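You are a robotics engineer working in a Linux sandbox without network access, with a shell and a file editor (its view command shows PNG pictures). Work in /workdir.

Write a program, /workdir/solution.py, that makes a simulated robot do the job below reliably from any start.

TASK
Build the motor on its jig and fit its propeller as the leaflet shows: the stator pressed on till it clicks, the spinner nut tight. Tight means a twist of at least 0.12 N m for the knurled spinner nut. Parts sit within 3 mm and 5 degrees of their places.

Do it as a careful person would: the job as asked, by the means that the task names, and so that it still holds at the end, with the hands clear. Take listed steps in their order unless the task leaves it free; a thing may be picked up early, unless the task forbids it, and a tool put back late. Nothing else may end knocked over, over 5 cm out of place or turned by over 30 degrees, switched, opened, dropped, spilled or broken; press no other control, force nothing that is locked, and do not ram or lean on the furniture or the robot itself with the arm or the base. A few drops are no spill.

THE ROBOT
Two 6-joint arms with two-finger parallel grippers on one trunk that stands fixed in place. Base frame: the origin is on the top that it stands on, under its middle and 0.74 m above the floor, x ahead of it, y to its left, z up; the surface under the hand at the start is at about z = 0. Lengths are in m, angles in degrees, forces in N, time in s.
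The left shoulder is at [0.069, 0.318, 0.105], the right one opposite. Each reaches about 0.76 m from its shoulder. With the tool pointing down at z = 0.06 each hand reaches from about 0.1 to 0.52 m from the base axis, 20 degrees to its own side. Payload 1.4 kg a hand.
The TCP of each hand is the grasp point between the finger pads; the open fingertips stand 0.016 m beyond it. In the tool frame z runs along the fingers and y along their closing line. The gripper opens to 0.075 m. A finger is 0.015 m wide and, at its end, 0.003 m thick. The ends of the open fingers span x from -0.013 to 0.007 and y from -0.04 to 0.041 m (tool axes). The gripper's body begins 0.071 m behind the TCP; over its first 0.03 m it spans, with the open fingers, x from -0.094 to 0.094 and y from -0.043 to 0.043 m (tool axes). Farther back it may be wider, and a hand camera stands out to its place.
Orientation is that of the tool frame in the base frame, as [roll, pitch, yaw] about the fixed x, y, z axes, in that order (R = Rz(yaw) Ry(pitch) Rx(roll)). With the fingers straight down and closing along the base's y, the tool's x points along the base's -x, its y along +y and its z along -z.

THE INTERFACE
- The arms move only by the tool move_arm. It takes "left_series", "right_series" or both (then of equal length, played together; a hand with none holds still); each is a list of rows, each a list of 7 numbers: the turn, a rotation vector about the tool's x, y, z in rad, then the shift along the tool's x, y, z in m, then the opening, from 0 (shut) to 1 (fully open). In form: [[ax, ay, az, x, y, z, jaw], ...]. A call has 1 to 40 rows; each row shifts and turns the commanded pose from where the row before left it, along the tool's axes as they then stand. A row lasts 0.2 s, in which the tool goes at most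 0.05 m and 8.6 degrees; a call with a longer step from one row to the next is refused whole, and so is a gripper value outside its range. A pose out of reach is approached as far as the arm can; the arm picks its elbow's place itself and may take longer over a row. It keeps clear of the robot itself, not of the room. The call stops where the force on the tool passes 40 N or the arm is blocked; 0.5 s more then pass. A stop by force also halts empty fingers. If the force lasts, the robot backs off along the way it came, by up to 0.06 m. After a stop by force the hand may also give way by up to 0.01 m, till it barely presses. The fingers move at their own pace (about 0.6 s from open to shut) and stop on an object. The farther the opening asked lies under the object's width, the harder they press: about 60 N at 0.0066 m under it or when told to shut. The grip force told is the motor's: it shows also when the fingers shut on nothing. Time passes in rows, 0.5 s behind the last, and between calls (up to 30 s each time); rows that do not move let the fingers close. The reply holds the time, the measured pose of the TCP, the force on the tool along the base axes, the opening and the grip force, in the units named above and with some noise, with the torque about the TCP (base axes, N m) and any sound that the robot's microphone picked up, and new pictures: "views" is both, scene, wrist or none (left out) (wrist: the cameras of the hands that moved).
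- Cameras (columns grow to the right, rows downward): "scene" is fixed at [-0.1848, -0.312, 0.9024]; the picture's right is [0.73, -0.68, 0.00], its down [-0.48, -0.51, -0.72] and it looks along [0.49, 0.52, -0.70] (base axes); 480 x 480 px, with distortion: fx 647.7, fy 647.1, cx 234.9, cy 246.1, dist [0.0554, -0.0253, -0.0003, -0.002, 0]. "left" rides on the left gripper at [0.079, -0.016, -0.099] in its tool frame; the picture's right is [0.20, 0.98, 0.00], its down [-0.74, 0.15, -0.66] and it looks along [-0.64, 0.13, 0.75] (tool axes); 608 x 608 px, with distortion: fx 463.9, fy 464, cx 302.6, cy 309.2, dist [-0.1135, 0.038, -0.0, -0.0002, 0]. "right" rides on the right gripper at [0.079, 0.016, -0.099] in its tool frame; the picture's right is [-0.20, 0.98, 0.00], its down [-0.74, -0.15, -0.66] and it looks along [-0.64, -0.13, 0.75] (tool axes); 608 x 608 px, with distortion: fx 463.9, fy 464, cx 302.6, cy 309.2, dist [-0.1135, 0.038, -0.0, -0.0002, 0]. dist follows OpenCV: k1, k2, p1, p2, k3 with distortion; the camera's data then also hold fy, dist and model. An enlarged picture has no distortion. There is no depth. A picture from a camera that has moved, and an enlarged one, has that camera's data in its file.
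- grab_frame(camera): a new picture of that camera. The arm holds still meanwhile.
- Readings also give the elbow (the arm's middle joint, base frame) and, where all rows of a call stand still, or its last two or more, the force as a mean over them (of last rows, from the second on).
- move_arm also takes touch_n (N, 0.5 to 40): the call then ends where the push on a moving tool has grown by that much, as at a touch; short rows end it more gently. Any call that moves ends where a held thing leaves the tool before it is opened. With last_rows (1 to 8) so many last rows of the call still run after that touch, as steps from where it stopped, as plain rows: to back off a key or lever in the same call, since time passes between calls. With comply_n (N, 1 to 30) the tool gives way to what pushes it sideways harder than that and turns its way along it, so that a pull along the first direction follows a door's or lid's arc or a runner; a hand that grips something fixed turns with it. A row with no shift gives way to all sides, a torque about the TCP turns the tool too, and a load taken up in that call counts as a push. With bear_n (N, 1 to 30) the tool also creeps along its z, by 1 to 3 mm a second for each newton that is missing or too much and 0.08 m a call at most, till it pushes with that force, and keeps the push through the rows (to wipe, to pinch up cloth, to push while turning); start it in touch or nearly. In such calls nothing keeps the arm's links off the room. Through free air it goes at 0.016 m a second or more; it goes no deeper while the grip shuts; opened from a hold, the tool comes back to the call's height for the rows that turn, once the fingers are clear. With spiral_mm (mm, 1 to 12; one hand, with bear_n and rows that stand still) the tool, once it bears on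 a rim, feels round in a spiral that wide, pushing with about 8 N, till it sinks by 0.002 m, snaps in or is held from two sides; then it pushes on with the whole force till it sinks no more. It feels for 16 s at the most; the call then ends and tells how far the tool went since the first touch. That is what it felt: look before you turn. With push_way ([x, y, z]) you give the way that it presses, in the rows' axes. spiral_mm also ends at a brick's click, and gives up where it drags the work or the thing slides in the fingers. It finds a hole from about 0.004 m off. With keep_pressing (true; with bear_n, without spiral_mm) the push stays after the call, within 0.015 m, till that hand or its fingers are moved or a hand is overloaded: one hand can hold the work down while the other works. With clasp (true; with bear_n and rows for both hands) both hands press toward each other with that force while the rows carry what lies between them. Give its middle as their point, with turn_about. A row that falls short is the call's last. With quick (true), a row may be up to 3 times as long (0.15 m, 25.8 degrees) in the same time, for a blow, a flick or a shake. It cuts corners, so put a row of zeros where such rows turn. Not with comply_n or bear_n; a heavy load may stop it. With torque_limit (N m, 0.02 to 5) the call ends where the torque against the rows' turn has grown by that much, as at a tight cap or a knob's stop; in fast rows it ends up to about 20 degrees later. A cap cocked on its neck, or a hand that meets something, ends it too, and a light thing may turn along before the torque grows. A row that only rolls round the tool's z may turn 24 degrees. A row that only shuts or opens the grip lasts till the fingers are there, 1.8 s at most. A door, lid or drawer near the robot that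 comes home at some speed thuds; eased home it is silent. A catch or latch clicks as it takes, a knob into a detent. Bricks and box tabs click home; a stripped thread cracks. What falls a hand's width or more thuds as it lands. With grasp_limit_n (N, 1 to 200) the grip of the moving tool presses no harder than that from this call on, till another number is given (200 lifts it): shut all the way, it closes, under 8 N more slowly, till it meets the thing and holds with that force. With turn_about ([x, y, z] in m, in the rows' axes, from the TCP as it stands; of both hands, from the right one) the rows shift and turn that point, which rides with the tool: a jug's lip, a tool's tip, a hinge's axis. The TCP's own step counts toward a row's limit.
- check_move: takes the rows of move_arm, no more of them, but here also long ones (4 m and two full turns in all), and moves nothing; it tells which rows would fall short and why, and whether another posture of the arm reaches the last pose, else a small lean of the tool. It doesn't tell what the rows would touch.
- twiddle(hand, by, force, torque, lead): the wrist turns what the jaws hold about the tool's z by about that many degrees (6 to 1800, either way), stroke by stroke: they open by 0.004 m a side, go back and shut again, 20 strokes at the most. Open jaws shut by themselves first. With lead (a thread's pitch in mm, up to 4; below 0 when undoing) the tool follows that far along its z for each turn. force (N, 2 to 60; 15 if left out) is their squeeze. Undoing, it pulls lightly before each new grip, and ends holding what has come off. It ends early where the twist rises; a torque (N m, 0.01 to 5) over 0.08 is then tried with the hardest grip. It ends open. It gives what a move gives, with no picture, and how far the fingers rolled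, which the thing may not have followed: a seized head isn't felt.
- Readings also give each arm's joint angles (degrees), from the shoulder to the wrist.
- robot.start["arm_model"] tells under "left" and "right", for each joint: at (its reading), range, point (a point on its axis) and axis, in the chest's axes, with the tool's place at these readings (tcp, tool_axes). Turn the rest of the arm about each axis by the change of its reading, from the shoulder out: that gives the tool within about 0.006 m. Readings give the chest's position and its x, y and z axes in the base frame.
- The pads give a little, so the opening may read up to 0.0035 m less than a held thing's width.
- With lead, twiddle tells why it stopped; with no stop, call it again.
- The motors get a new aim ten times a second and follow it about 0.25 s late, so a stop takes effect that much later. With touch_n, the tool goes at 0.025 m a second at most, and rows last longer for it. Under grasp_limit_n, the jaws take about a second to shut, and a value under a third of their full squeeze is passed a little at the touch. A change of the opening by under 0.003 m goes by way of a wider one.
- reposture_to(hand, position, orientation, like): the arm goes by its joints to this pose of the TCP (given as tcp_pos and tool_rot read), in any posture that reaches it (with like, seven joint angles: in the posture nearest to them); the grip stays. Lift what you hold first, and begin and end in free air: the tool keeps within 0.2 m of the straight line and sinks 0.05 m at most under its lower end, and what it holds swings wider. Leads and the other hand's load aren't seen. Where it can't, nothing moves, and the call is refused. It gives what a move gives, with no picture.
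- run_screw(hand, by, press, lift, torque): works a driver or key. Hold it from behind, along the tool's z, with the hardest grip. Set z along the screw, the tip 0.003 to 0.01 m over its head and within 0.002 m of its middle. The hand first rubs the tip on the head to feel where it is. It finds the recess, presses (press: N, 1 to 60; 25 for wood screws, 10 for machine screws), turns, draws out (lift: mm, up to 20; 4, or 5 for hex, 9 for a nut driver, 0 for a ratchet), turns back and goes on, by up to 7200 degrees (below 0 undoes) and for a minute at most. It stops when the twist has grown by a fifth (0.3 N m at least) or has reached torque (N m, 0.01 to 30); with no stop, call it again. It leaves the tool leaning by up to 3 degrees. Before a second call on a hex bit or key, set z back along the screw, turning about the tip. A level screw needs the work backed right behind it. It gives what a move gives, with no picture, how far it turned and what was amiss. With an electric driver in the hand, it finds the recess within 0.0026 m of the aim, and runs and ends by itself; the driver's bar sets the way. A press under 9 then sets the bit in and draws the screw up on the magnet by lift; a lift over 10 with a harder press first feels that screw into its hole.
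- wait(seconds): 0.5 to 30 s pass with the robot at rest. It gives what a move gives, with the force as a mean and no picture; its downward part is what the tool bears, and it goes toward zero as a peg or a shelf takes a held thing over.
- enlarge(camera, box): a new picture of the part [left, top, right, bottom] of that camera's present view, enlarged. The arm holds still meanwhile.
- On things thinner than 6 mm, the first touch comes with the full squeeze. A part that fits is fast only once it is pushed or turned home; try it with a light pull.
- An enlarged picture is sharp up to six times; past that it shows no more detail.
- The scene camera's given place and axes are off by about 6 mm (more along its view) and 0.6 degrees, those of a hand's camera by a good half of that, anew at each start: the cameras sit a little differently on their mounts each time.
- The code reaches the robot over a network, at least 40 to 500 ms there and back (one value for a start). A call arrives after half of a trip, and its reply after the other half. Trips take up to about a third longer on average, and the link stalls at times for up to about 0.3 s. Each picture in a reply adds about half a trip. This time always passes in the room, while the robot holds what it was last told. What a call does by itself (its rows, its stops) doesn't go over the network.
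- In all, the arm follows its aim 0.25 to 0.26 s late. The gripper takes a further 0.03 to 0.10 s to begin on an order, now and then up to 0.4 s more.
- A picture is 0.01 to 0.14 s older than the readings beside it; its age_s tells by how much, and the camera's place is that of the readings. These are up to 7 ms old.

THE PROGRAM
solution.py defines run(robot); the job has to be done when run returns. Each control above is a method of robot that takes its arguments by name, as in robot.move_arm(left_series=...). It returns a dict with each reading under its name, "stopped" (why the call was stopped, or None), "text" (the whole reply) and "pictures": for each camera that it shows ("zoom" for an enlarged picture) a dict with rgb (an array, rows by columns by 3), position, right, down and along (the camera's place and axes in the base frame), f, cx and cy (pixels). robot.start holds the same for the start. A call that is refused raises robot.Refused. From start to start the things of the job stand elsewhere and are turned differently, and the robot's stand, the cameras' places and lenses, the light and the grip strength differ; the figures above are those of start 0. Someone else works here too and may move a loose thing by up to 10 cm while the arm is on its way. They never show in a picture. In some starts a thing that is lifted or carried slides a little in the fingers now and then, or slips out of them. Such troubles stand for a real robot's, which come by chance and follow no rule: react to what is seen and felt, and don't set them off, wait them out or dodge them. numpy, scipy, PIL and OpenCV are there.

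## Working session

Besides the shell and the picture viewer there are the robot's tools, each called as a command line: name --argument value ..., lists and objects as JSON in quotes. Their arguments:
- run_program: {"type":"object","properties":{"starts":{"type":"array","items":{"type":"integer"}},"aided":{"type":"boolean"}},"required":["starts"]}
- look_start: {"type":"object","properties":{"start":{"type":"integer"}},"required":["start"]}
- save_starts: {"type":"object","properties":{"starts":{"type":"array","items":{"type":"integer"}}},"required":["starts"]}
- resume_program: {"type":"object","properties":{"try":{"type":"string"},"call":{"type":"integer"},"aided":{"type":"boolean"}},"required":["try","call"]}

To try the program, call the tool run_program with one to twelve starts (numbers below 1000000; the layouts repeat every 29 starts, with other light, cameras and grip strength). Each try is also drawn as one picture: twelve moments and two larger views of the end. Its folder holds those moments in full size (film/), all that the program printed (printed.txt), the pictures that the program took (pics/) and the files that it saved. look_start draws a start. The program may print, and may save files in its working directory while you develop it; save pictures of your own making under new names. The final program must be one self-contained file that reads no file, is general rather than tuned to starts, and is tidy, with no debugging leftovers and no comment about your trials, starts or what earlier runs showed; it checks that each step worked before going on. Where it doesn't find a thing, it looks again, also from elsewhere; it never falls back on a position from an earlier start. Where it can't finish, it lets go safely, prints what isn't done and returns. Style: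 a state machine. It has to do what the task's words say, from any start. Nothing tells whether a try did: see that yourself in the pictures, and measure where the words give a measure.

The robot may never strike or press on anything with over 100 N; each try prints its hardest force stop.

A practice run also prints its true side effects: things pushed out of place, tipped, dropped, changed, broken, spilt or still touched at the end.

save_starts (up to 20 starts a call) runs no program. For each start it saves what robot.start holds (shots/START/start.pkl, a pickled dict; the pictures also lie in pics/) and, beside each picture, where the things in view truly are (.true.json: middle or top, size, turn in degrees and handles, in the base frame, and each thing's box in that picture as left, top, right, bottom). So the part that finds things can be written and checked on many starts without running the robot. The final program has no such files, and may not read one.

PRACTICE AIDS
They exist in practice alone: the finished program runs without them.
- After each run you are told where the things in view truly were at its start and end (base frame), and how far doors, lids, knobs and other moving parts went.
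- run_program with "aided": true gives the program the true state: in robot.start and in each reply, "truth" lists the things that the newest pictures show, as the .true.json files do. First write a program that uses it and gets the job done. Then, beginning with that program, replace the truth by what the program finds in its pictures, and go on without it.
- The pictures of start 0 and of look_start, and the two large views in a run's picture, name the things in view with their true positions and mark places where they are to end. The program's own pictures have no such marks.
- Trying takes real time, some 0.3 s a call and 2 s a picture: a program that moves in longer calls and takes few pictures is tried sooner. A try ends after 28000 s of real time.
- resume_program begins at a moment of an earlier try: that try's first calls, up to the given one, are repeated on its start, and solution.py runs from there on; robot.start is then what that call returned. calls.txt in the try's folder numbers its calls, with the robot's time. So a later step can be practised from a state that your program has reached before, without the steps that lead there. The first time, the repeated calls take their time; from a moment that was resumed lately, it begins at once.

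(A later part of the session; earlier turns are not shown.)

```bash
cd /workdir; sed -n 60,150p src/a_geom.py; cat src/e_bench.py
```

```text
def wrap(angle, period=2 * np.pi):
    return (angle + period / 2) % period - period / 2


def heading(frame):
    return np.arctan2(frame[1, 0], frame[0, 0])


def tilt_of(frame):
    return np.arccos(np.clip(frame[2, 2], -1, 1))


def apart(a, b):
    """The distance between points as seen from above."""
    return np.linalg.norm(a[..., :2] - b[..., :2], axis=-1)


def level_way(angle):
    return np.array([np.cos(angle), np.sin(angle), 0.0])


def swung(frame, centre, turn):
    """The frame, turned about a point by a rotation vector."""
    return pose(centre, spin(turn)) @ shifted(frame, -centre)


def distance_to_line(points, start, end):
    along = np.clip((points - start) @ (end - start) / ((end - start) @ (end - start)), 0, 1)
    return np.linalg.norm(points - start - along[:, None] * (end - start), axis=1)


def fingers_down(yaw, lean=0.0):
    """Tool axes with the camera facing along yaw and the fingers leaning that way."""
    return spin(UP * yaw) @ spin((0, -lean, 0)) @ np.diag([-1.0, 1.0, -1.0])


# ---------------------------------------------------------------- kinematics

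UPPER_ARM, FOREARM, FOREARM_BEND = 0.264, 0.25224, 13.76 * DEG
SHOULDER_OUT, WRIST_LINK, HAND_LENGTH, FINGER_OFFSET = 0.02, 0.074, 0.1663, 0.044
JOINT_LOW = np.array([-148, -88, 2, -88, -88, -118]) * DEG
JOINT_HIGH = np.array([148, 118, 150, 88, 88, 118]) * DEG


def to_polar(base, tool):
    """Azimuth, radius and height of the wrist about the arm's base; pitch, swing and roll."""
    x, z = tool[:3, 0], tool[:3, 2]
    wrist = tool[:3, 3] - FINGER_OFFSET * x - HAND_LENGTH * z - base
    azimuth = np.arctan2(wrist[1], wrist[0])
    out = np.array([np.cos(azimuth), np.sin(azimuth), 0.0])
    swing = np.arcsin(np.clip(z[1] * out[0] - z[0] * out[1], -1, 1))
    pitch = np.arctan2(z @ out, z[2]) % (2 * np.pi)
    rest = np.cos(pitch) * out - np.sin(pitch) * UP
    roll = np.arctan2(np.linalg.det([z, rest, x]), x @ rest)
    return np.array([azimuth, np.hypot(wrist[0], wrist[1]), wrist[2], pitch, swing, roll])


def from_polar(base, polar):
    azimuth, radius, height, pitch, swing, roll = polar
    axes = spin(UP * azimuth) @ spin((0, pitch, 0)) @ spin((-swing, 0, 0)) @ spin(UP * roll)
    wrist = base + (radius * np.cos(azimuth), radius * np.sin(azimuth), height)
    return pose(wrist + FINGER_OFFSET * axes[:, 0] + HAND_LENGTH * axes[:, 2], axes)


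def polar_joints(polar):
    """Joint angles of a polar pose, and how much farther the arm could stretch."""
    azimuth, radius, height, pitch, swing, roll = polar
    out = radius - SHOULDER_OUT - WRIST_LINK * np.sin(pitch)
    up = height - WRIST_LINK * np.cos(pitch)
    span = np.hypot(out, up)
    bend = np.arccos(np.clip((span ** 2 - UPPER_ARM ** 2 - FOREARM ** 2) / (2 * UPPER_ARM * FOREARM), -1, 1))
    shoulder = np.arctan2(out, up) - np.arctan2(FOREARM * np.sin(bend), UPPER_ARM + FOREARM * np.cos(bend))
    elbow = bend + FOREARM_BEND
    return np.array([azimuth, shoulder, elbow, pitch - shoulder - elbow, swing, roll]), UPPER_ARM + FOREARM - span


def joints_polar(joints):
    azimuth, shoulder, elbow, wrist, swing, roll = joints
    forearm, pitch = shoulder + elbow - FOREARM_BEND, shoulder + elbow + wrist
    radius = SHOULDER_OUT + UPPER_ARM * np.sin(shoulder) + FOREARM * np.sin(forearm) + WRIST_LINK * np.sin(pitch)
    height = UPPER_ARM * np.cos(shoulder) + FOREARM * np.cos(forearm) + WRIST_LINK * np.cos(pitch)
    return np.array([azimuth, radius, height, pitch, swing, roll])


def polar_slack(polar):
    """Room to the nearest limit, counted in degrees or in millimetres of stretch."""
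    joints, stretch = polar_joints(polar + (0, 0, 0.012, 0, 0, 0))
    return min(np.min(joints - JOINT_LOW) / DEG, np.min(JOINT_HIGH - joints) / DEG, stretch / MM)



# ---------------------------------------------------------------- the bench

CELL = 0.005
CELLS = np.dstack([*np.meshgrid(np.arange(-0.4, 1.0, CELL), np.arange(-1.1, 1.1, CELL), indexing='ij'), np.zeros((280, 440))])
COARSE = CELLS[3::6, 3::6].reshape(-1, 3)
MAST = Hull([*ring(58, 0, 8), *ring(58, 95, 8), *(ring(34, 600, 8) - (170, 0, 0))])
LEAFLET_WIDTH, LEAFLET_PROFILE = 0.42, ((0, 0), (0.141, 0.265), (0.193, 0))


def cell_of(points):
    """Where the points lie in the maps of the bench."""
    index = np.clip(np.rint((points[..., :2] - CELLS[0, 0, :2]) / CELL).astype(int), 0, np.array(CELLS.shape[:2]) - 1)
    return index[..., 0], index[..., 1]


class Sighting:
    def __init__(self, kind, frame, merit):
        self.kind, self.frame, self.merit = kind, frame, merit

    @property
    def place(self):
        return self.frame[:3, 3]

    @property
    def rank(self):
        """A small thing seen within a large one is likely a bit of it."""
        return self.merit + 2 * self.kind.outline.radius

    def overlaps(self, other):
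        return apart(self.place, other.place) < (0.03 if self.kind is other.kind else max(self.kind.radius, other.kind.radius))


class Bench:
    """What the pictures have told about the bench: bare mat, the leaflet, and where things lie.

    doubt is how far a thing may seem to lie off its level, through errors in the cameras' places.
    """

    def __init__(self, doubt):
        self.doubt = doubt
        self.weight, self.mat, self.paper = np.zeros((3, *CELLS.shape[:2]))
        self.bare = np.zeros(CELLS.shape[:2], bool)
        self.searched = np.zeros(len(COARSE))
        self.sightings, self.mistakes, self.leaflet = [], [], None
        self.fence = self.trace_fence()

    def digest(self, view, screens, kinds, farthest=0.62):
        plain = view.in_plain_sight(screens)
        self.map_ground(view, plain)
        self.searched += (1 - self.searched) * 0.8 * self.coverage(view, view.in_plain_sight(screens, 32))
        for kind in kinds:
            for guess in spot(view, kind.outline, kind.level, plain, farthest):
                if not self.behind_leaflet(guess[None, :3, 3], view.eye)[0]:
                    self.examine(view, screens, kind, guess)

    def examine(self, view, screens, kind, guess):
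        shape = kind.outline
        told = any(turning for *_, turning in shape.faces)
        turns = np.array([-1, 0, 1]) * shape.turns[1] if told else shape.turns
        tilt = 0.015 + 2 * self.doubt
        slack = (0.008, 0.008, self.doubt, tilt, tilt, 0.08 if shape.symmetry else 0.001)
        spread = 0.003 + shape.radius / 10
        frame, support, share = locate(view, shape, [guess @ upright(0, 0, 0, turn) for turn in turns], spread, slack, screens)
        start = upright(*guess[:3, 3], heading(frame))
        for found in kind.askew(view, start, spread + 0.002, slack, screens) if support < 0.55 else ():
            if found[1] - 0.1 > support:
                frame, support, share = found[0], found[1] - 0.1, found[2]
        if support * min(1.0, share / 0.7) > 0.42:
            self.note(Sighting(kind, frame, support - 0.3 * np.linalg.norm(view.eye - frame[:3, 3])))

    def note(self, new):
        """Keep a sighting unless a better one, or a mistake, lies at the same place."""
        rivals = [old for old in self.sightings if old.overlaps(new)]
        mistakes = [old for old in self.mistakes if old.kind is new.kind and old.overlaps(new)]
        if all(old.rank < new.rank for old in rivals + mistakes):
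            self.sightings = [old for old in self.sightings if old not in rivals] + [new]

    def best(self, kind):
        return max((seen for seen in self.sightings if seen.kind is kind), key=lambda seen: seen.merit, default=None)

    def forget(self, place, radius):
        self.sightings = [seen for seen in self.sightings if apart(seen.place, place) > radius]

    def search_anew(self, place):
        self.searched[apart(COARSE, place) < 0.25] = 0

    # -- the ground

    def map_ground(self, view, plain):
        pixels, sight = view.project(CELLS), view.eye - CELLS
        distance = np.linalg.norm(sight, axis=-1)
        weight = view.sample(plain, pixels) * (sight @ view.frame[:3, 2] < -0.5 * distance) * view.eye[2] / distance ** 3
        mat = view.sample(view.paint('mat'), pixels)
        self.weight += weight
        self.mat += weight * mat
        self.paper += weight * view.sample(view.paint('cream'), pixels)
        self.bare = np.where(weight > 8, mat, self.bare | (mat & (weight > 0.2)))
        self.fence = self.trace_fence()

    def trace_fence(self):
        """The room over the bench as far as it has been seen, and between the arms."""
        solid = cv2.erode(np.uint8(self.mat > 0.5 * self.weight), np.ones((7, 7), np.uint8))
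        corners = [*CELLS[::3, ::3][solid[::3, ::3] > 0], *product((0.0, 0.4), (-0.3, 0.3), (0.0,))]
        return ConvexHull(np.array(corners)[:, :2]).equations

    def beyond_fence(self, points):
        return (points[..., :2] @ self.fence[:, :2].T + self.fence[:, 2]).max(-1)

    def room(self):
        """For each cell, how far it is to the nearest place that is not known to be bare mat."""
        bare = cv2.morphologyEx(np.uint8(self.bare), cv2.MORPH_CLOSE, np.ones((2, 2), np.uint8))
        room = cv2.distanceTransform(bare, cv2.DIST_L2, 5) * CELL
        for seen in self.sightings:
            if seen.merit > 0.35:
                room = np.minimum(room, apart(CELLS, seen.place) - seen.kind.radius)
        return room

    def strip_way(self, place):
        """The direction of the strip that a ring lies on, if it does."""
        cells = CELLS[(self.paper > 0.4 * self.weight) & (apart(CELLS, place) < 0.055)]
        if len(cells) < 35 or np.sum(apart(cells, place) < 0.02) < 5:
            return None
        way = np.linalg.eigh(np.cov(cells[:, :2].T))[1][:, 1]
        return np.arctan2(way[1], way[0])

    def coverage(self, view, plain):
        """How well a view shows each of the coarse cells."""
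        sight = view.eye - COARSE
        distance = np.linalg.norm(sight, axis=1)
        shown = view.sample(plain, view.project(COARSE)) & view.shows(view.project(COARSE), 28)
        shown &= (sight @ view.frame[:3, 2] < -0.5 * distance) & (distance < 0.62)
        shown[shown] = ~(self.behind_leaflet(COARSE[shown], view.eye) | MAST.hides(COARSE[shown], view.eye))
        return shown * np.clip((0.66 - distance) / 0.2, 0, 1)

    # -- the leaflet

    def behind_leaflet(self, points, eye):
        return self.leaflet.hides(points, eye) if self.leaflet else np.zeros(len(points), bool)

    def find_leaflet(self, jig):
        """Look in the maps for its lower edge, with mat before it and at its ends and paper behind it."""
        mat, paper = (cv2.blur(share / (self.weight + 0.05), (3, 3)) for share in (self.mat, self.paper))
        near = [cv2.dilate(np.uint8(share > 0.5), np.ones((7, 7), np.uint8)) > 0 for share in (mat, paper)]
        middles = CELLS[::2, ::2][(near[0] & near[1] & (apart(CELLS, jig) < 0.5))[::2, ::2]]
        if not len(middles):
            return False
        along = np.linspace(-0.47, 0.47, 15) * LEAFLET_WIDTH
        before = np.array([(-0.015, y, 0) for y in along])
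        behind = np.array([(x, y, 0) for x in (0.015, 0.04) for y in along])
        beside = np.array([(0.008, side * (LEAFLET_WIDTH / 2 + y), 0) for side in (-1, 1) for y in (0.012, 0.03, 0.05)])
        yaws, scores = np.arange(-100, 101, 2) * DEG, []
        for yaw in yaws:
            front, back, ends = (cell_of(middles[:, None] + points @ spin(UP * yaw).T) for points in (before, behind, beside))
            scores.append(mat[front].mean(1) * (paper - mat)[back].mean(1) + 0.1 * (mat - paper)[ends].mean(1))
        scores = np.array(scores)
        if scores.max() < 0.4:
            return False
        corners = [(x, side * LEAFLET_WIDTH / 2, z) for x, z in LEAFLET_PROFILE for side in (-1, 1)]
        likely = [carry(upright(*middles[k], yaws[row]), corners) for row, k in np.argwhere(scores > scores.max() - 0.012)]
        self.leaflet = Hull(np.vstack(likely) / MM)
        self.sightings = [seen for seen in self.sightings if self.leaflet.gap(seen.place + UP * 0.02) > 0]
        return True
```

```bash
cd /workdir; cat src/f_plan.py
```

```text
# ---------------------------------------------------------------- choosing poses and routes

CRUISE = 0.075
REACH_MARGIN = 3

# Ways to look at a point: the hand's turn, its lean outward and sideways, the point's place
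# across the picture, and its distance as a share of the one asked for.
VIEWS = np.array(list(product(np.arange(-100, 101, 20) * DEG, np.arange(-30, 70, 5) * DEG, np.arange(-30, 31, 15) * DEG,
                              (-0.25, 0.0, 0.25), (0.8, 1.0, 1.3))))

# Holding the bell: how far the fingers point down, their tips' height, and how far short of the axis they end.
BRACE_DIP, BRACE_HEIGHT, BRACE_SHORT = 28 * DEG, 0.055, 0.007


def cheapest(options, what):
    """The best of some (cost, ...) options, without its cost."""
    cost, *best = min(options, key=lambda option: option[0], default=(np.inf,))
    if not np.isfinite(cost):
        raise Trouble(f'there is no {what}')
    return best[0] if len(best) == 1 else best


def gap_to_blades(hub, places):
    """How far places are from the line of the propeller's blades, as seen from above."""
    x, y, _ = carry(inverse(upright(*hub[:3, 3], heading(hub))), places).T
    return np.hypot(x, np.maximum(np.abs(y) - BLADE[-1][0] * MM, 0))


def on_bell(axis, yaw, away=0.0):
    """The pose of a hand that comes along yaw to grip the bell's side, while it still is that far away."""
    tips = UP * BRACE_HEIGHT - level_way(yaw - heading(axis)) * (BRACE_SHORT + away)
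    return axis @ tipped(tips, fingers_down(yaw - heading(axis), np.pi / 2 - BRACE_DIP))


class Planner:
    """Poses and routes that are within reach and keep clear of what is known."""

    def __init__(self, arms):
        self.arms, self.bench = arms, Bench(doubt=0.036)
        self.jig, self.motor = None, []
        self.visited, self.grasps_tried, self.braces_tried, self.shyness = [], [], [], 0.0

    def other(self, arm):
        return self.arms[1 - self.arms.index(arm)]

    def furniture(self):
        """Pairs of a solid and the distance to keep from it."""
        return [(MAST, 0.025 + self.shyness)] + ([(self.bench.leaflet, 0.035)] if self.bench.leaflet else [])

    def walls(self, arm, at_once=False):
        """The furniture and the other arm: where it will be parked, or where it is if there will be no parking it first."""
        other = self.other(arm)
        tool = other.tool if other.parked or at_once else self.berth(other)
        return self.furniture() + [(solid, 0.025 + self.shyness) for solid in other.solids(tool)]

    def obstacles(self, arm, spare=None, at_once=False):
        """The walls, the jig and the parts; the parts that stand at spare are left out."""
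        found = self.walls(arm, at_once)
        things = [(seen.kind, seen.frame) for seen in self.bench.sightings if seen.merit > 0.35]
        if self.jig is not None:
            found.append((Hull(carry(self.jig, np.array(list(product((-60, 60), (-60, 60), (-9, 8)))) * MM) / MM), 0.006))
            found.append((Barrel(42, 0, 41, at=self.jig[:2, 3] / MM), 0.006))
            things += [(kind, self.jig @ frame) for kind, frame in self.motor]
        for kind, frame in things:
            if kind is not JIG and (spare is None or apart(frame[:3, 3], spare) > 0.015):
                found.append((Hull(carry(frame, kind.skin) / MM), 0.018 if kind is PROPELLER and frame[2, 3] > 0.05 else 0.012))
        return found

    def blade_gap(self, places):
        hub = dict(self.motor).get(PROPELLER)
        return np.inf if hub is None else gap_to_blades(self.jig @ hub, places)

    def crowding(self, arm, tool, obstacles):
        """Zero in the clear, about one at a touch, and more beyond."""
        points = np.vstack(arm.hand(tool) + arm.limbs(tool)[2])
        gaps = [solid.gap(points).min() / margin for solid, margin in obstacles]
        gaps.append((arm.gap_to_itself(tool) - self.shyness / 2) / 0.009)
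        gaps.append((0.07 - self.bench.beyond_fence(points).max()) / 0.04)
        return float(np.sum(np.maximum(1 - np.array(gaps), 0) ** 2))

    # -- routes

    def aloft(self, arm, tool, height, inward=0.0):
        """The nearest pose over the tool's with all of the hand and its load that high."""
        out = level_way(arm.azimuth(tool[:3, 3]))
        for pull, lean in product(inward + np.arange(0, 0.3, 0.025), np.arange(0, 41, 4) * DEG):
            there = shifted(swung(tool, tool[:3, 3], np.cross(out, UP) * lean), -out * pull)
            there = shifted(there, UP * max(height - arm.lowest(there), 0))
            if arm.slack(there) > REACH_MARGIN:
                return there
        return arm.raised(arm.polar(tool)[0], roll=np.clip(arm.polar(tool)[5], -1.9, 1.9))

    def route(self, arm, goal):
        """Poses to pass through on the way to the goal."""
        start, obstacles = arm.tool, self.obstacles(arm, at_once=True)
        routes = [[], [arm.raised(arm.polar(end)[0], roll=arm.polar(end)[5]) for end in (start, goal)]]
        for height, inward in product(CRUISE + np.array([0.005, 0.04, 0.08]), (0.0, 0.07, 0.14)):
            over = [self.aloft(arm, end, height) for end in (start, goal)]
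            drawn = [self.aloft(arm, end, height, inward) for end in (start, goal) if inward]
            routes.append([over[0], *drawn, over[1]])
        options = []
        for stops in routes:
            ends = [start, *stops, goal]
            poses = [there for a, b in zip(ends, ends[1:]) for there in arm.way(a, b, 0.03)]
            cost = 0.02 * len(poses)
            for there in poses:
                away = min(apart(there[:3, 3], end[:3, 3]) for end in (start, goal))
                low = min(CRUISE - arm.lowest(there), 2 * (away - 0.01))
                cost += self.crowding(arm, there, obstacles) + (max(low, 0) / 0.015) ** 2 + max(1 - arm.slack(there), 0) / 2
                if options and cost > min(option[0] for option in options):
                    break
            options.append((cost, stops))
        return cheapest(options, 'route')

    def travel(self, arm, goal):
        stride = 0.025 if arm.held else 0.035
        stops = self.route(arm, goal)
        if stops:
            arm.move(*(stop for stop in stops for _ in range(2)), stride=stride)
        arm.settle(goal, stride)
        if np.linalg.norm(arm.tool[:3, 3] - goal[:3, 3]) > 0.03:
            raise Blocked(f'the {arm.side} arm does not get to where it should')

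    def berth(self, arm):
        """The raised pose in which the arm waits while the other works."""
        options = []
        for turn in range(-40, 51, 10):
            tool = arm.raised(turn * DEG * arm.outward)
            over_jig = 0.0 if self.jig is None else max(0.2 - apart(tool[:3, 3], self.jig[:3, 3]), 0)
            options.append((self.crowding(arm, tool, self.furniture()) + abs(turn - 20) / 400 + over_jig, tool))
        return cheapest(options, 'place to park')

    def park(self, arm):
        if not arm.parked:
            self.travel(arm, self.berth(arm))
            arm.parked = True

    # -- places to look from

    def next_view(self, focus, radius):
        """The arm and the raised pose that show most of what is not yet searched about the focus."""
        reach = np.min([apart(COARSE, arm.base) for arm in self.arms], axis=0)
        need = (1 - self.bench.searched) * (0.15 + np.exp(-(apart(COARSE, focus) / radius) ** 2))
        need *= (reach > 0.06) & ((reach < 0.54) | (apart(COARSE, focus) < radius / 2)) & (COARSE[:, 0] > -0.12)
        need *= np.where(self.bench.beyond_fence(COARSE) < 0.1, 1.0, 0.3)
        options = []
        for arm in self.arms:
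            obstacles, now = self.obstacles(arm), arm.polar(arm.tool)
            arm.lens.frame = arm.mount
            plain = arm.lens.in_plain_sight([(gripper(round(FULL_OPENING / MM)), pose())], 32)
            for choice in product(range(-120, 121, 15), (32, 20, 5) if self.bench.leaflet else (32,), (-112, 0, 112)):
                tool = arm.raised(*np.array(choice) * DEG)
                if (arm, choice) not in self.visited and self.crowding(arm, tool, obstacles) < 0.1:
                    arm.lens.frame = tool @ arm.mount
                    effort = 1 + 0.12 * abs(choice[0] * DEG - now[0]) + 0.06 * abs(choice[2] * DEG - now[5]) + 0.2 * arm.parked
                    options.append((-need @ self.bench.coverage(arm.lens, plain) / effort, arm, choice, tool))
        arm, choice, tool = cheapest(options, 'place left to look from')
        self.visited.append((arm, choice))
        return arm, tool

    def viewpoint(self, arm, point, distance, turn=0.0):
        """The cost of the best pose, turned about that far, whose camera shows the point clear of the fingers; and that pose."""
        out, obstacles = level_way(arm.azimuth(point)), self.obstacles(arm)
        screens = [solid for solid, _ in self.walls(arm)]
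        if self.motor and apart(point, self.jig[:3, 3]) > 0.03:
            screens += [Hull(carry(self.jig @ frame, kind.skin) / MM) for kind, frame in self.motor]
        yaw, lean, sway, across, share = VIEWS.T
        leaning = Rotation.from_rotvec(np.outer(lean, np.cross(out, UP)) + np.outer(sway, out))
        axes = (leaning * Rotation.from_rotvec(np.outer(yaw, UP))).as_matrix() @ fingers_down(arm.azimuth(point))
        sights = np.einsum('nij,nj->ni', axes, unit(np.outer(across, (0, 1, 0)) + (-np.sin(24 * DEG), 0, np.cos(24 * DEG))))
        eyes = point - sights * (distance * share)[:, None]
        costs = 1.5 * np.abs(yaw - turn) + np.abs(lean) + np.arccos(-sights[:, 2]) ** 2
        costs += 2 * np.abs(sway) + 3 * np.abs(across) + 4 * np.abs(share - 1)
        best = (np.inf, None)
        for index in np.argsort(costs):
            if costs[index] >= best[0]:
                break
            tool = pose(eyes[index] - axes[index] @ (arm.mount[:3, 3] * (1, 0, 1)), axes[index])
            if arm.slack(tool) > REACH_MARGIN:
                cost = costs[index] + 10 * self.crowding(arm, tool, obstacles) + max(0.06 - arm.lowest(tool), 0) / 0.005
                if cost < best[0]:
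                    hidden = [solid.hides(point + 0.02 * OCTAHEDRON, eyes[index]) for solid in (*screens, arm.upper_arm(tool))]
                    cost += 9 * np.any(hidden, axis=0).mean()
                best = min(best, (cost, tool), key=lambda option: option[0])
        return best

    # -- places to take hold and to let go

    def fitting(self, arm, kind, hold, obstacles, margin=REACH_MARGIN):
        """The cost and the yaw of the best pose from which a part held like that can be fitted."""
        azimuth, options = arm.azimuth(self.jig[:3, 3]), [(np.inf, 0.0)]
        point = carry(self.jig, (0, 0, kind.mouth + 0.014))
        yaws = azimuth + np.arange(-100, 101, 10) * DEG
        if kind is FOOT:
            square = azimuth + wrap(heading(self.jig) - heading(holding(hold, point, azimuth) @ hold), np.pi / 2)
            yaws = square + np.array([-1, 0, 1]) * np.pi / 2
        for yaw in yaws:
            tool = holding(hold, point, yaw)
            slack = arm.slack(tool)
            if slack > margin:
                turn, strain = abs(yaw - azimuth - (50 * DEG if kind is NUT else 0)), 1 / slack + max(1.5 - slack / 4, 0)
                covered = [max(1 - gap_to_blades(tool @ hold, seen.place) / 0.09, 0) for seen in self.bench.sightings
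                           if kind is PROPELLER and seen.kind in (WASHER, NUT)]
                options.append((3 * self.crowding(arm, tool, obstacles) + 0.15 * turn + strain + sum(covered), yaw))
        return min(options)

    def grasp_way(self, kind, frame):
        """The direction, if any, across which the fingers have to close on a part."""
        if kind is PROPELLER:
            return heading(frame) + np.pi / 2
        if tilt_of(frame) > 20 * DEG:
            return np.arctan2(frame[1, 2], frame[0, 2])
        return self.bench.strip_way(frame[:3, 3]) if kind in RINGS else None

    def grasp(self, arm, kind, frame, to_fit):
        """The cost and the tool's axes of the best grasp; to_fit asks that it also serves at the jig.

        The hand's lean is counted from the part's own axis if the part leans.
        """
        point, along = carry(frame, (0, 0, kind.tips)), self.grasp_way(kind, frame)
        azimuth, obstacles = arm.azimuth(point), self.obstacles(arm, spare=point)
        slope = turn_between(UP, frame[:3, 2]) if tilt_of(frame) > LEANING else np.eye(3)
        yaws = azimuth + np.arange(-110, 111, 10) * DEG
        if along is not None:
            yaws = along + np.add.outer((0, np.pi), np.array([-15, -8, 0, 8, 15]) * DEG).ravel()
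        tried = [yaw for other, place, yaw in self.grasps_tried if other is arm and apart(place, point) < 0.015]
        best = (np.inf, None)
        most = 90 if tilt_of(frame) > LYING else 36
        for lean in sorted(np.arange(-most, most + 1, 3) * DEG, key=abs):
            base = 2 * abs(lean) + (self.fitness(arm, kind, lean) if to_fit else 0.0)
            for yaw in yaws:
                tool = tipped(point, slope @ fingers_down(yaw, lean))
                cost = base + (0.1 * abs(wrap(yaw - azimuth)) if along is None else abs(wrap(yaw - along, np.pi)))
                cost += 3 * abs(tool[2, 1]) + sum(0.7 + 1.5 * np.exp(-(wrap(yaw - old) / (25 * DEG)) ** 2) for old in tried)
                slack = min(arm.slack(tool), arm.slack(shifted(tool, UP * 0.022))) if cost < best[0] else 0
                if slack > REACH_MARGIN:
                    cost += self.squeeze(arm, kind, tool, obstacles) + self.scraping(arm, tool) + 1 / slack
                    best = min(best, (cost, tool[:3, :3]), key=lambda option: option[0])
        return best

    def squeeze(self, arm, kind, tool, obstacles):
        """The cost of the room that the hand lacks there: shut on the part, open round it, or open over it."""
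        before, crowding = arm.opening, []
        for spare, rise in ((0.0, 0.0), (0.02, 0.0), (0.02, 0.04)):
            arm.opening = min(kind.width + spare, FULL_OPENING)
            crowding.append(self.crowding(arm, shifted(tool, UP * rise), obstacles))
        tips = arm.hand(tool)[0]
        arm.opening = before
        return 5 * max(crowding) + 0.5 * (1 - self.bench.bare[cell_of(tips)].mean())

    def scraping(self, arm, tool):
        """The cost of a leaning hand's palm or camera coming near the bench, the more so where that is not bare."""
        _, fingers, *body = arm.hand(tool)[:5]
        body = np.vstack(body)
        room = min(fingers[:, 2].min() / 0.014, (body[:, 2] / np.where(self.bench.bare[cell_of(body)], 0.02, 0.03)).min())
        return 5 * max(1 - room, 0) ** 2 if room > 0 else np.inf

    def fitness(self, arm, kind, lean):
        """The cost of fitting a part that was grasped with that lean."""
        if abs(lean) > kind.lean + 1e-6:
            return np.inf
        hold = inverse(tipped(UP * kind.tips, fingers_down(0, lean)))
        cost, _ = self.fitting(arm, BELL if kind is FOOT else kind, hold, [])
        return cost + 1 - np.ptp(self.stroke(arm, lean, [])) / np.pi if kind is NUT else cost

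    def resting_place(self, arm, builder):
        """A pose that stands the held part on bare mat where the builder can take it well.

        A part that is held very askew may be left tilted by so little that it tips upright.
        """
        room, obstacles, best = self.bench.room(), self.obstacles(arm), (np.inf, None)
        places = CELLS[::4, ::4].reshape(-1, 3)
        places = places[(np.abs(apart(places, builder.base) - 0.3) < 0.1) & (np.abs(apart(places, arm.base) - 0.33) < 0.16)]
        costs = 30 * np.maximum(arm.held.radius + 0.05 - room[cell_of(places)], 0) + 2 * np.abs(apart(places, builder.base) - 0.3)
        costs += 0.7 * apart(places, arm.tool[:3, 3]) + 30 * np.maximum(0.08 - self.blade_gap(places), 0)
        tilts = np.arange(0, max(skew_of(arm.hold) - 22 * DEG, DEG), 6 * DEG)
        for index, turn, tilt in product(np.argsort(costs)[:120], np.arange(-100, 101, 20) * DEG, tilts):
            place, cost = places[index], costs[index] + 0.1 * abs(turn) + 2 * tilt + 3 * (tilt > 40 * DEG)
            if cost < best[0]:
                tool = holding(arm.hold, place, arm.azimuth(place) + turn)
                tool = swung(tool, place, unit(np.cross(UP, tool[:3, 2])) * tilt)
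                tips, *_, part = arm.hand(tool)
                tool = shifted(tool, -UP * np.vstack([tips, part])[:, 2].min())
                if min(arm.slack(tool), arm.slack(shifted(tool, UP * 0.025))) > REACH_MARGIN:
                    cost += np.maximum(0.02 - room[cell_of(carry(tool @ arm.hold, arm.held.skin))], 0).max() / 0.01
                    cost += 5 * max(self.crowding(arm, shifted(tool, UP * rise), obstacles) for rise in (0, 0.035, 0.07))
                    cost += self.scraping(arm, tool)
                    best = min(best, (cost, tool), key=lambda option: option[0])
        return cheapest([best], 'room to set the part down')

    def sweep(self, arm, hub):
        """Poses along which the shut fingers push a blade round."""
        walls, options = self.walls(arm), []
        for end, sense, lean in product((-1, 1), (-1, 1), np.array([0, 10, 20]) * DEG):
            ways = heading(hub) + end * np.pi / 2 + sense * np.arange(-40, 51, 10) * DEG
            axes = fingers_down(arm.azimuth(hub[:3, 3]), lean)
            tools = [tipped(hub[:3, 3] + 0.065 * level_way(way) - UP * 0.006, axes) for way in ways]
            if min(arm.slack(shifted(tool, UP * rise)) for tool in tools for rise in (0, 0.025)) > REACH_MARGIN:
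                options.append((sum(self.crowding(arm, tool, walls) for tool in tools) + lean, tools))
        return cheapest(options, 'way to push the blades aside')

    # -- turning the nut

    def on_nut(self, yaw, lean):
        return tipped(carry(self.jig, (0, 0, NUT.mouth + NUT.tips)), fingers_down(yaw, lean))

    def stroke(self, arm, lean, obstacles, middle=0.0, half=105 * DEG):
        """The first and the last yaw of the longest clockwise turn on the nut, within half of the middle one.

        The middle is counted from the way that the arm reaches out.
        """
        best, first = (0.0, 0.0), None
        for yaw in arm.azimuth(self.jig[:3, 3]) + middle + np.arange(half, -half - DEG, -5 * DEG):
            tool = self.on_nut(yaw, lean)
            if arm.slack(tool) > REACH_MARGIN and self.crowding(arm, tool, obstacles) < 0.25:
                first = yaw if first is None else first
                best = max(best, (first, yaw), key=np.ptp)
            else:
                first = None
        return best

    def free_stroke(self, arm):
        """The lean, the first and the last yaw for turning the nut while the other hand is away."""
        obstacles = self.obstacles(arm, spare=self.jig[:3, 3])
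        strokes = [(lean, *self.stroke(arm, lean, obstacles)) for lean in np.arange(0, 16, 3) * DEG]
        return cheapest([(last - first + 3 * lean, lean, first, last) for lean, first, last in strokes
                         if first - last > 40 * DEG], 'room to turn the nut')

    def strokes_beside(self, arm, yaw, solids):
        """Short strokes on the nut that lean away from a hand coming along yaw, with their costs."""
        for lean in np.array([-23, -28, -33]) * DEG:
            first, last = self.stroke(arm, lean, self.furniture(), wrap(yaw - arm.azimuth(self.jig[:3, 3])), 45 * DEG)
            yaws, costs = np.arange(first, last - DEG, -5 * DEG), []
            for there in yaws:
                tool = self.on_nut(there, lean)
                camera = arm.hand(tool)[3]
                gap = min(solid.gap(np.vstack([camera, camera + UP * 0.03])).min() for solid in solids)
                costs.append(4 * max(1 - gap / 0.055, 0) ** 2 + 1 / arm.slack(tool) + 0.3 * abs(wrap(there - yaw)) - 2 * lean)
            yield from ((max(costs[k:k + 6]), (lean, yaws[k], yaws[k + 5])) for k in range(len(yaws) - 5))

    def bracing(self, holder, builder):
        """The yaw along which one hand holds the bell, and the stroke that the other has room for beside it."""
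        axis, room, walls, options = self.jig[:3, 3], self.bench.room(), self.walls(holder), []
        for turn in np.arange(-60, 61, 10) * DEG:
            yaw = holder.azimuth(axis) + turn
            tools = [on_bell(self.jig, yaw, away) for away in (0.0, 0.05)]
            if min(holder.slack(tool) for tool in tools) > REACH_MARGIN:
                cluttered = np.mean([room[cell_of(holder.hand(tool)[3])] < 0.01 for tool in tools])
                cost = 3 * sum(self.crowding(holder, tool, walls) for tool in tools) + cluttered + abs(turn)
                cost += 0.6 * sum(abs(old - yaw) < 5 * DEG for old in self.braces_tried)
                strokes = self.strokes_beside(builder, yaw, holder.solids(tools[0])[2:6])
                options += [(cost + more, yaw, stroke) for more, stroke in strokes]
        return cheapest(options, 'way to hold the bell')
```

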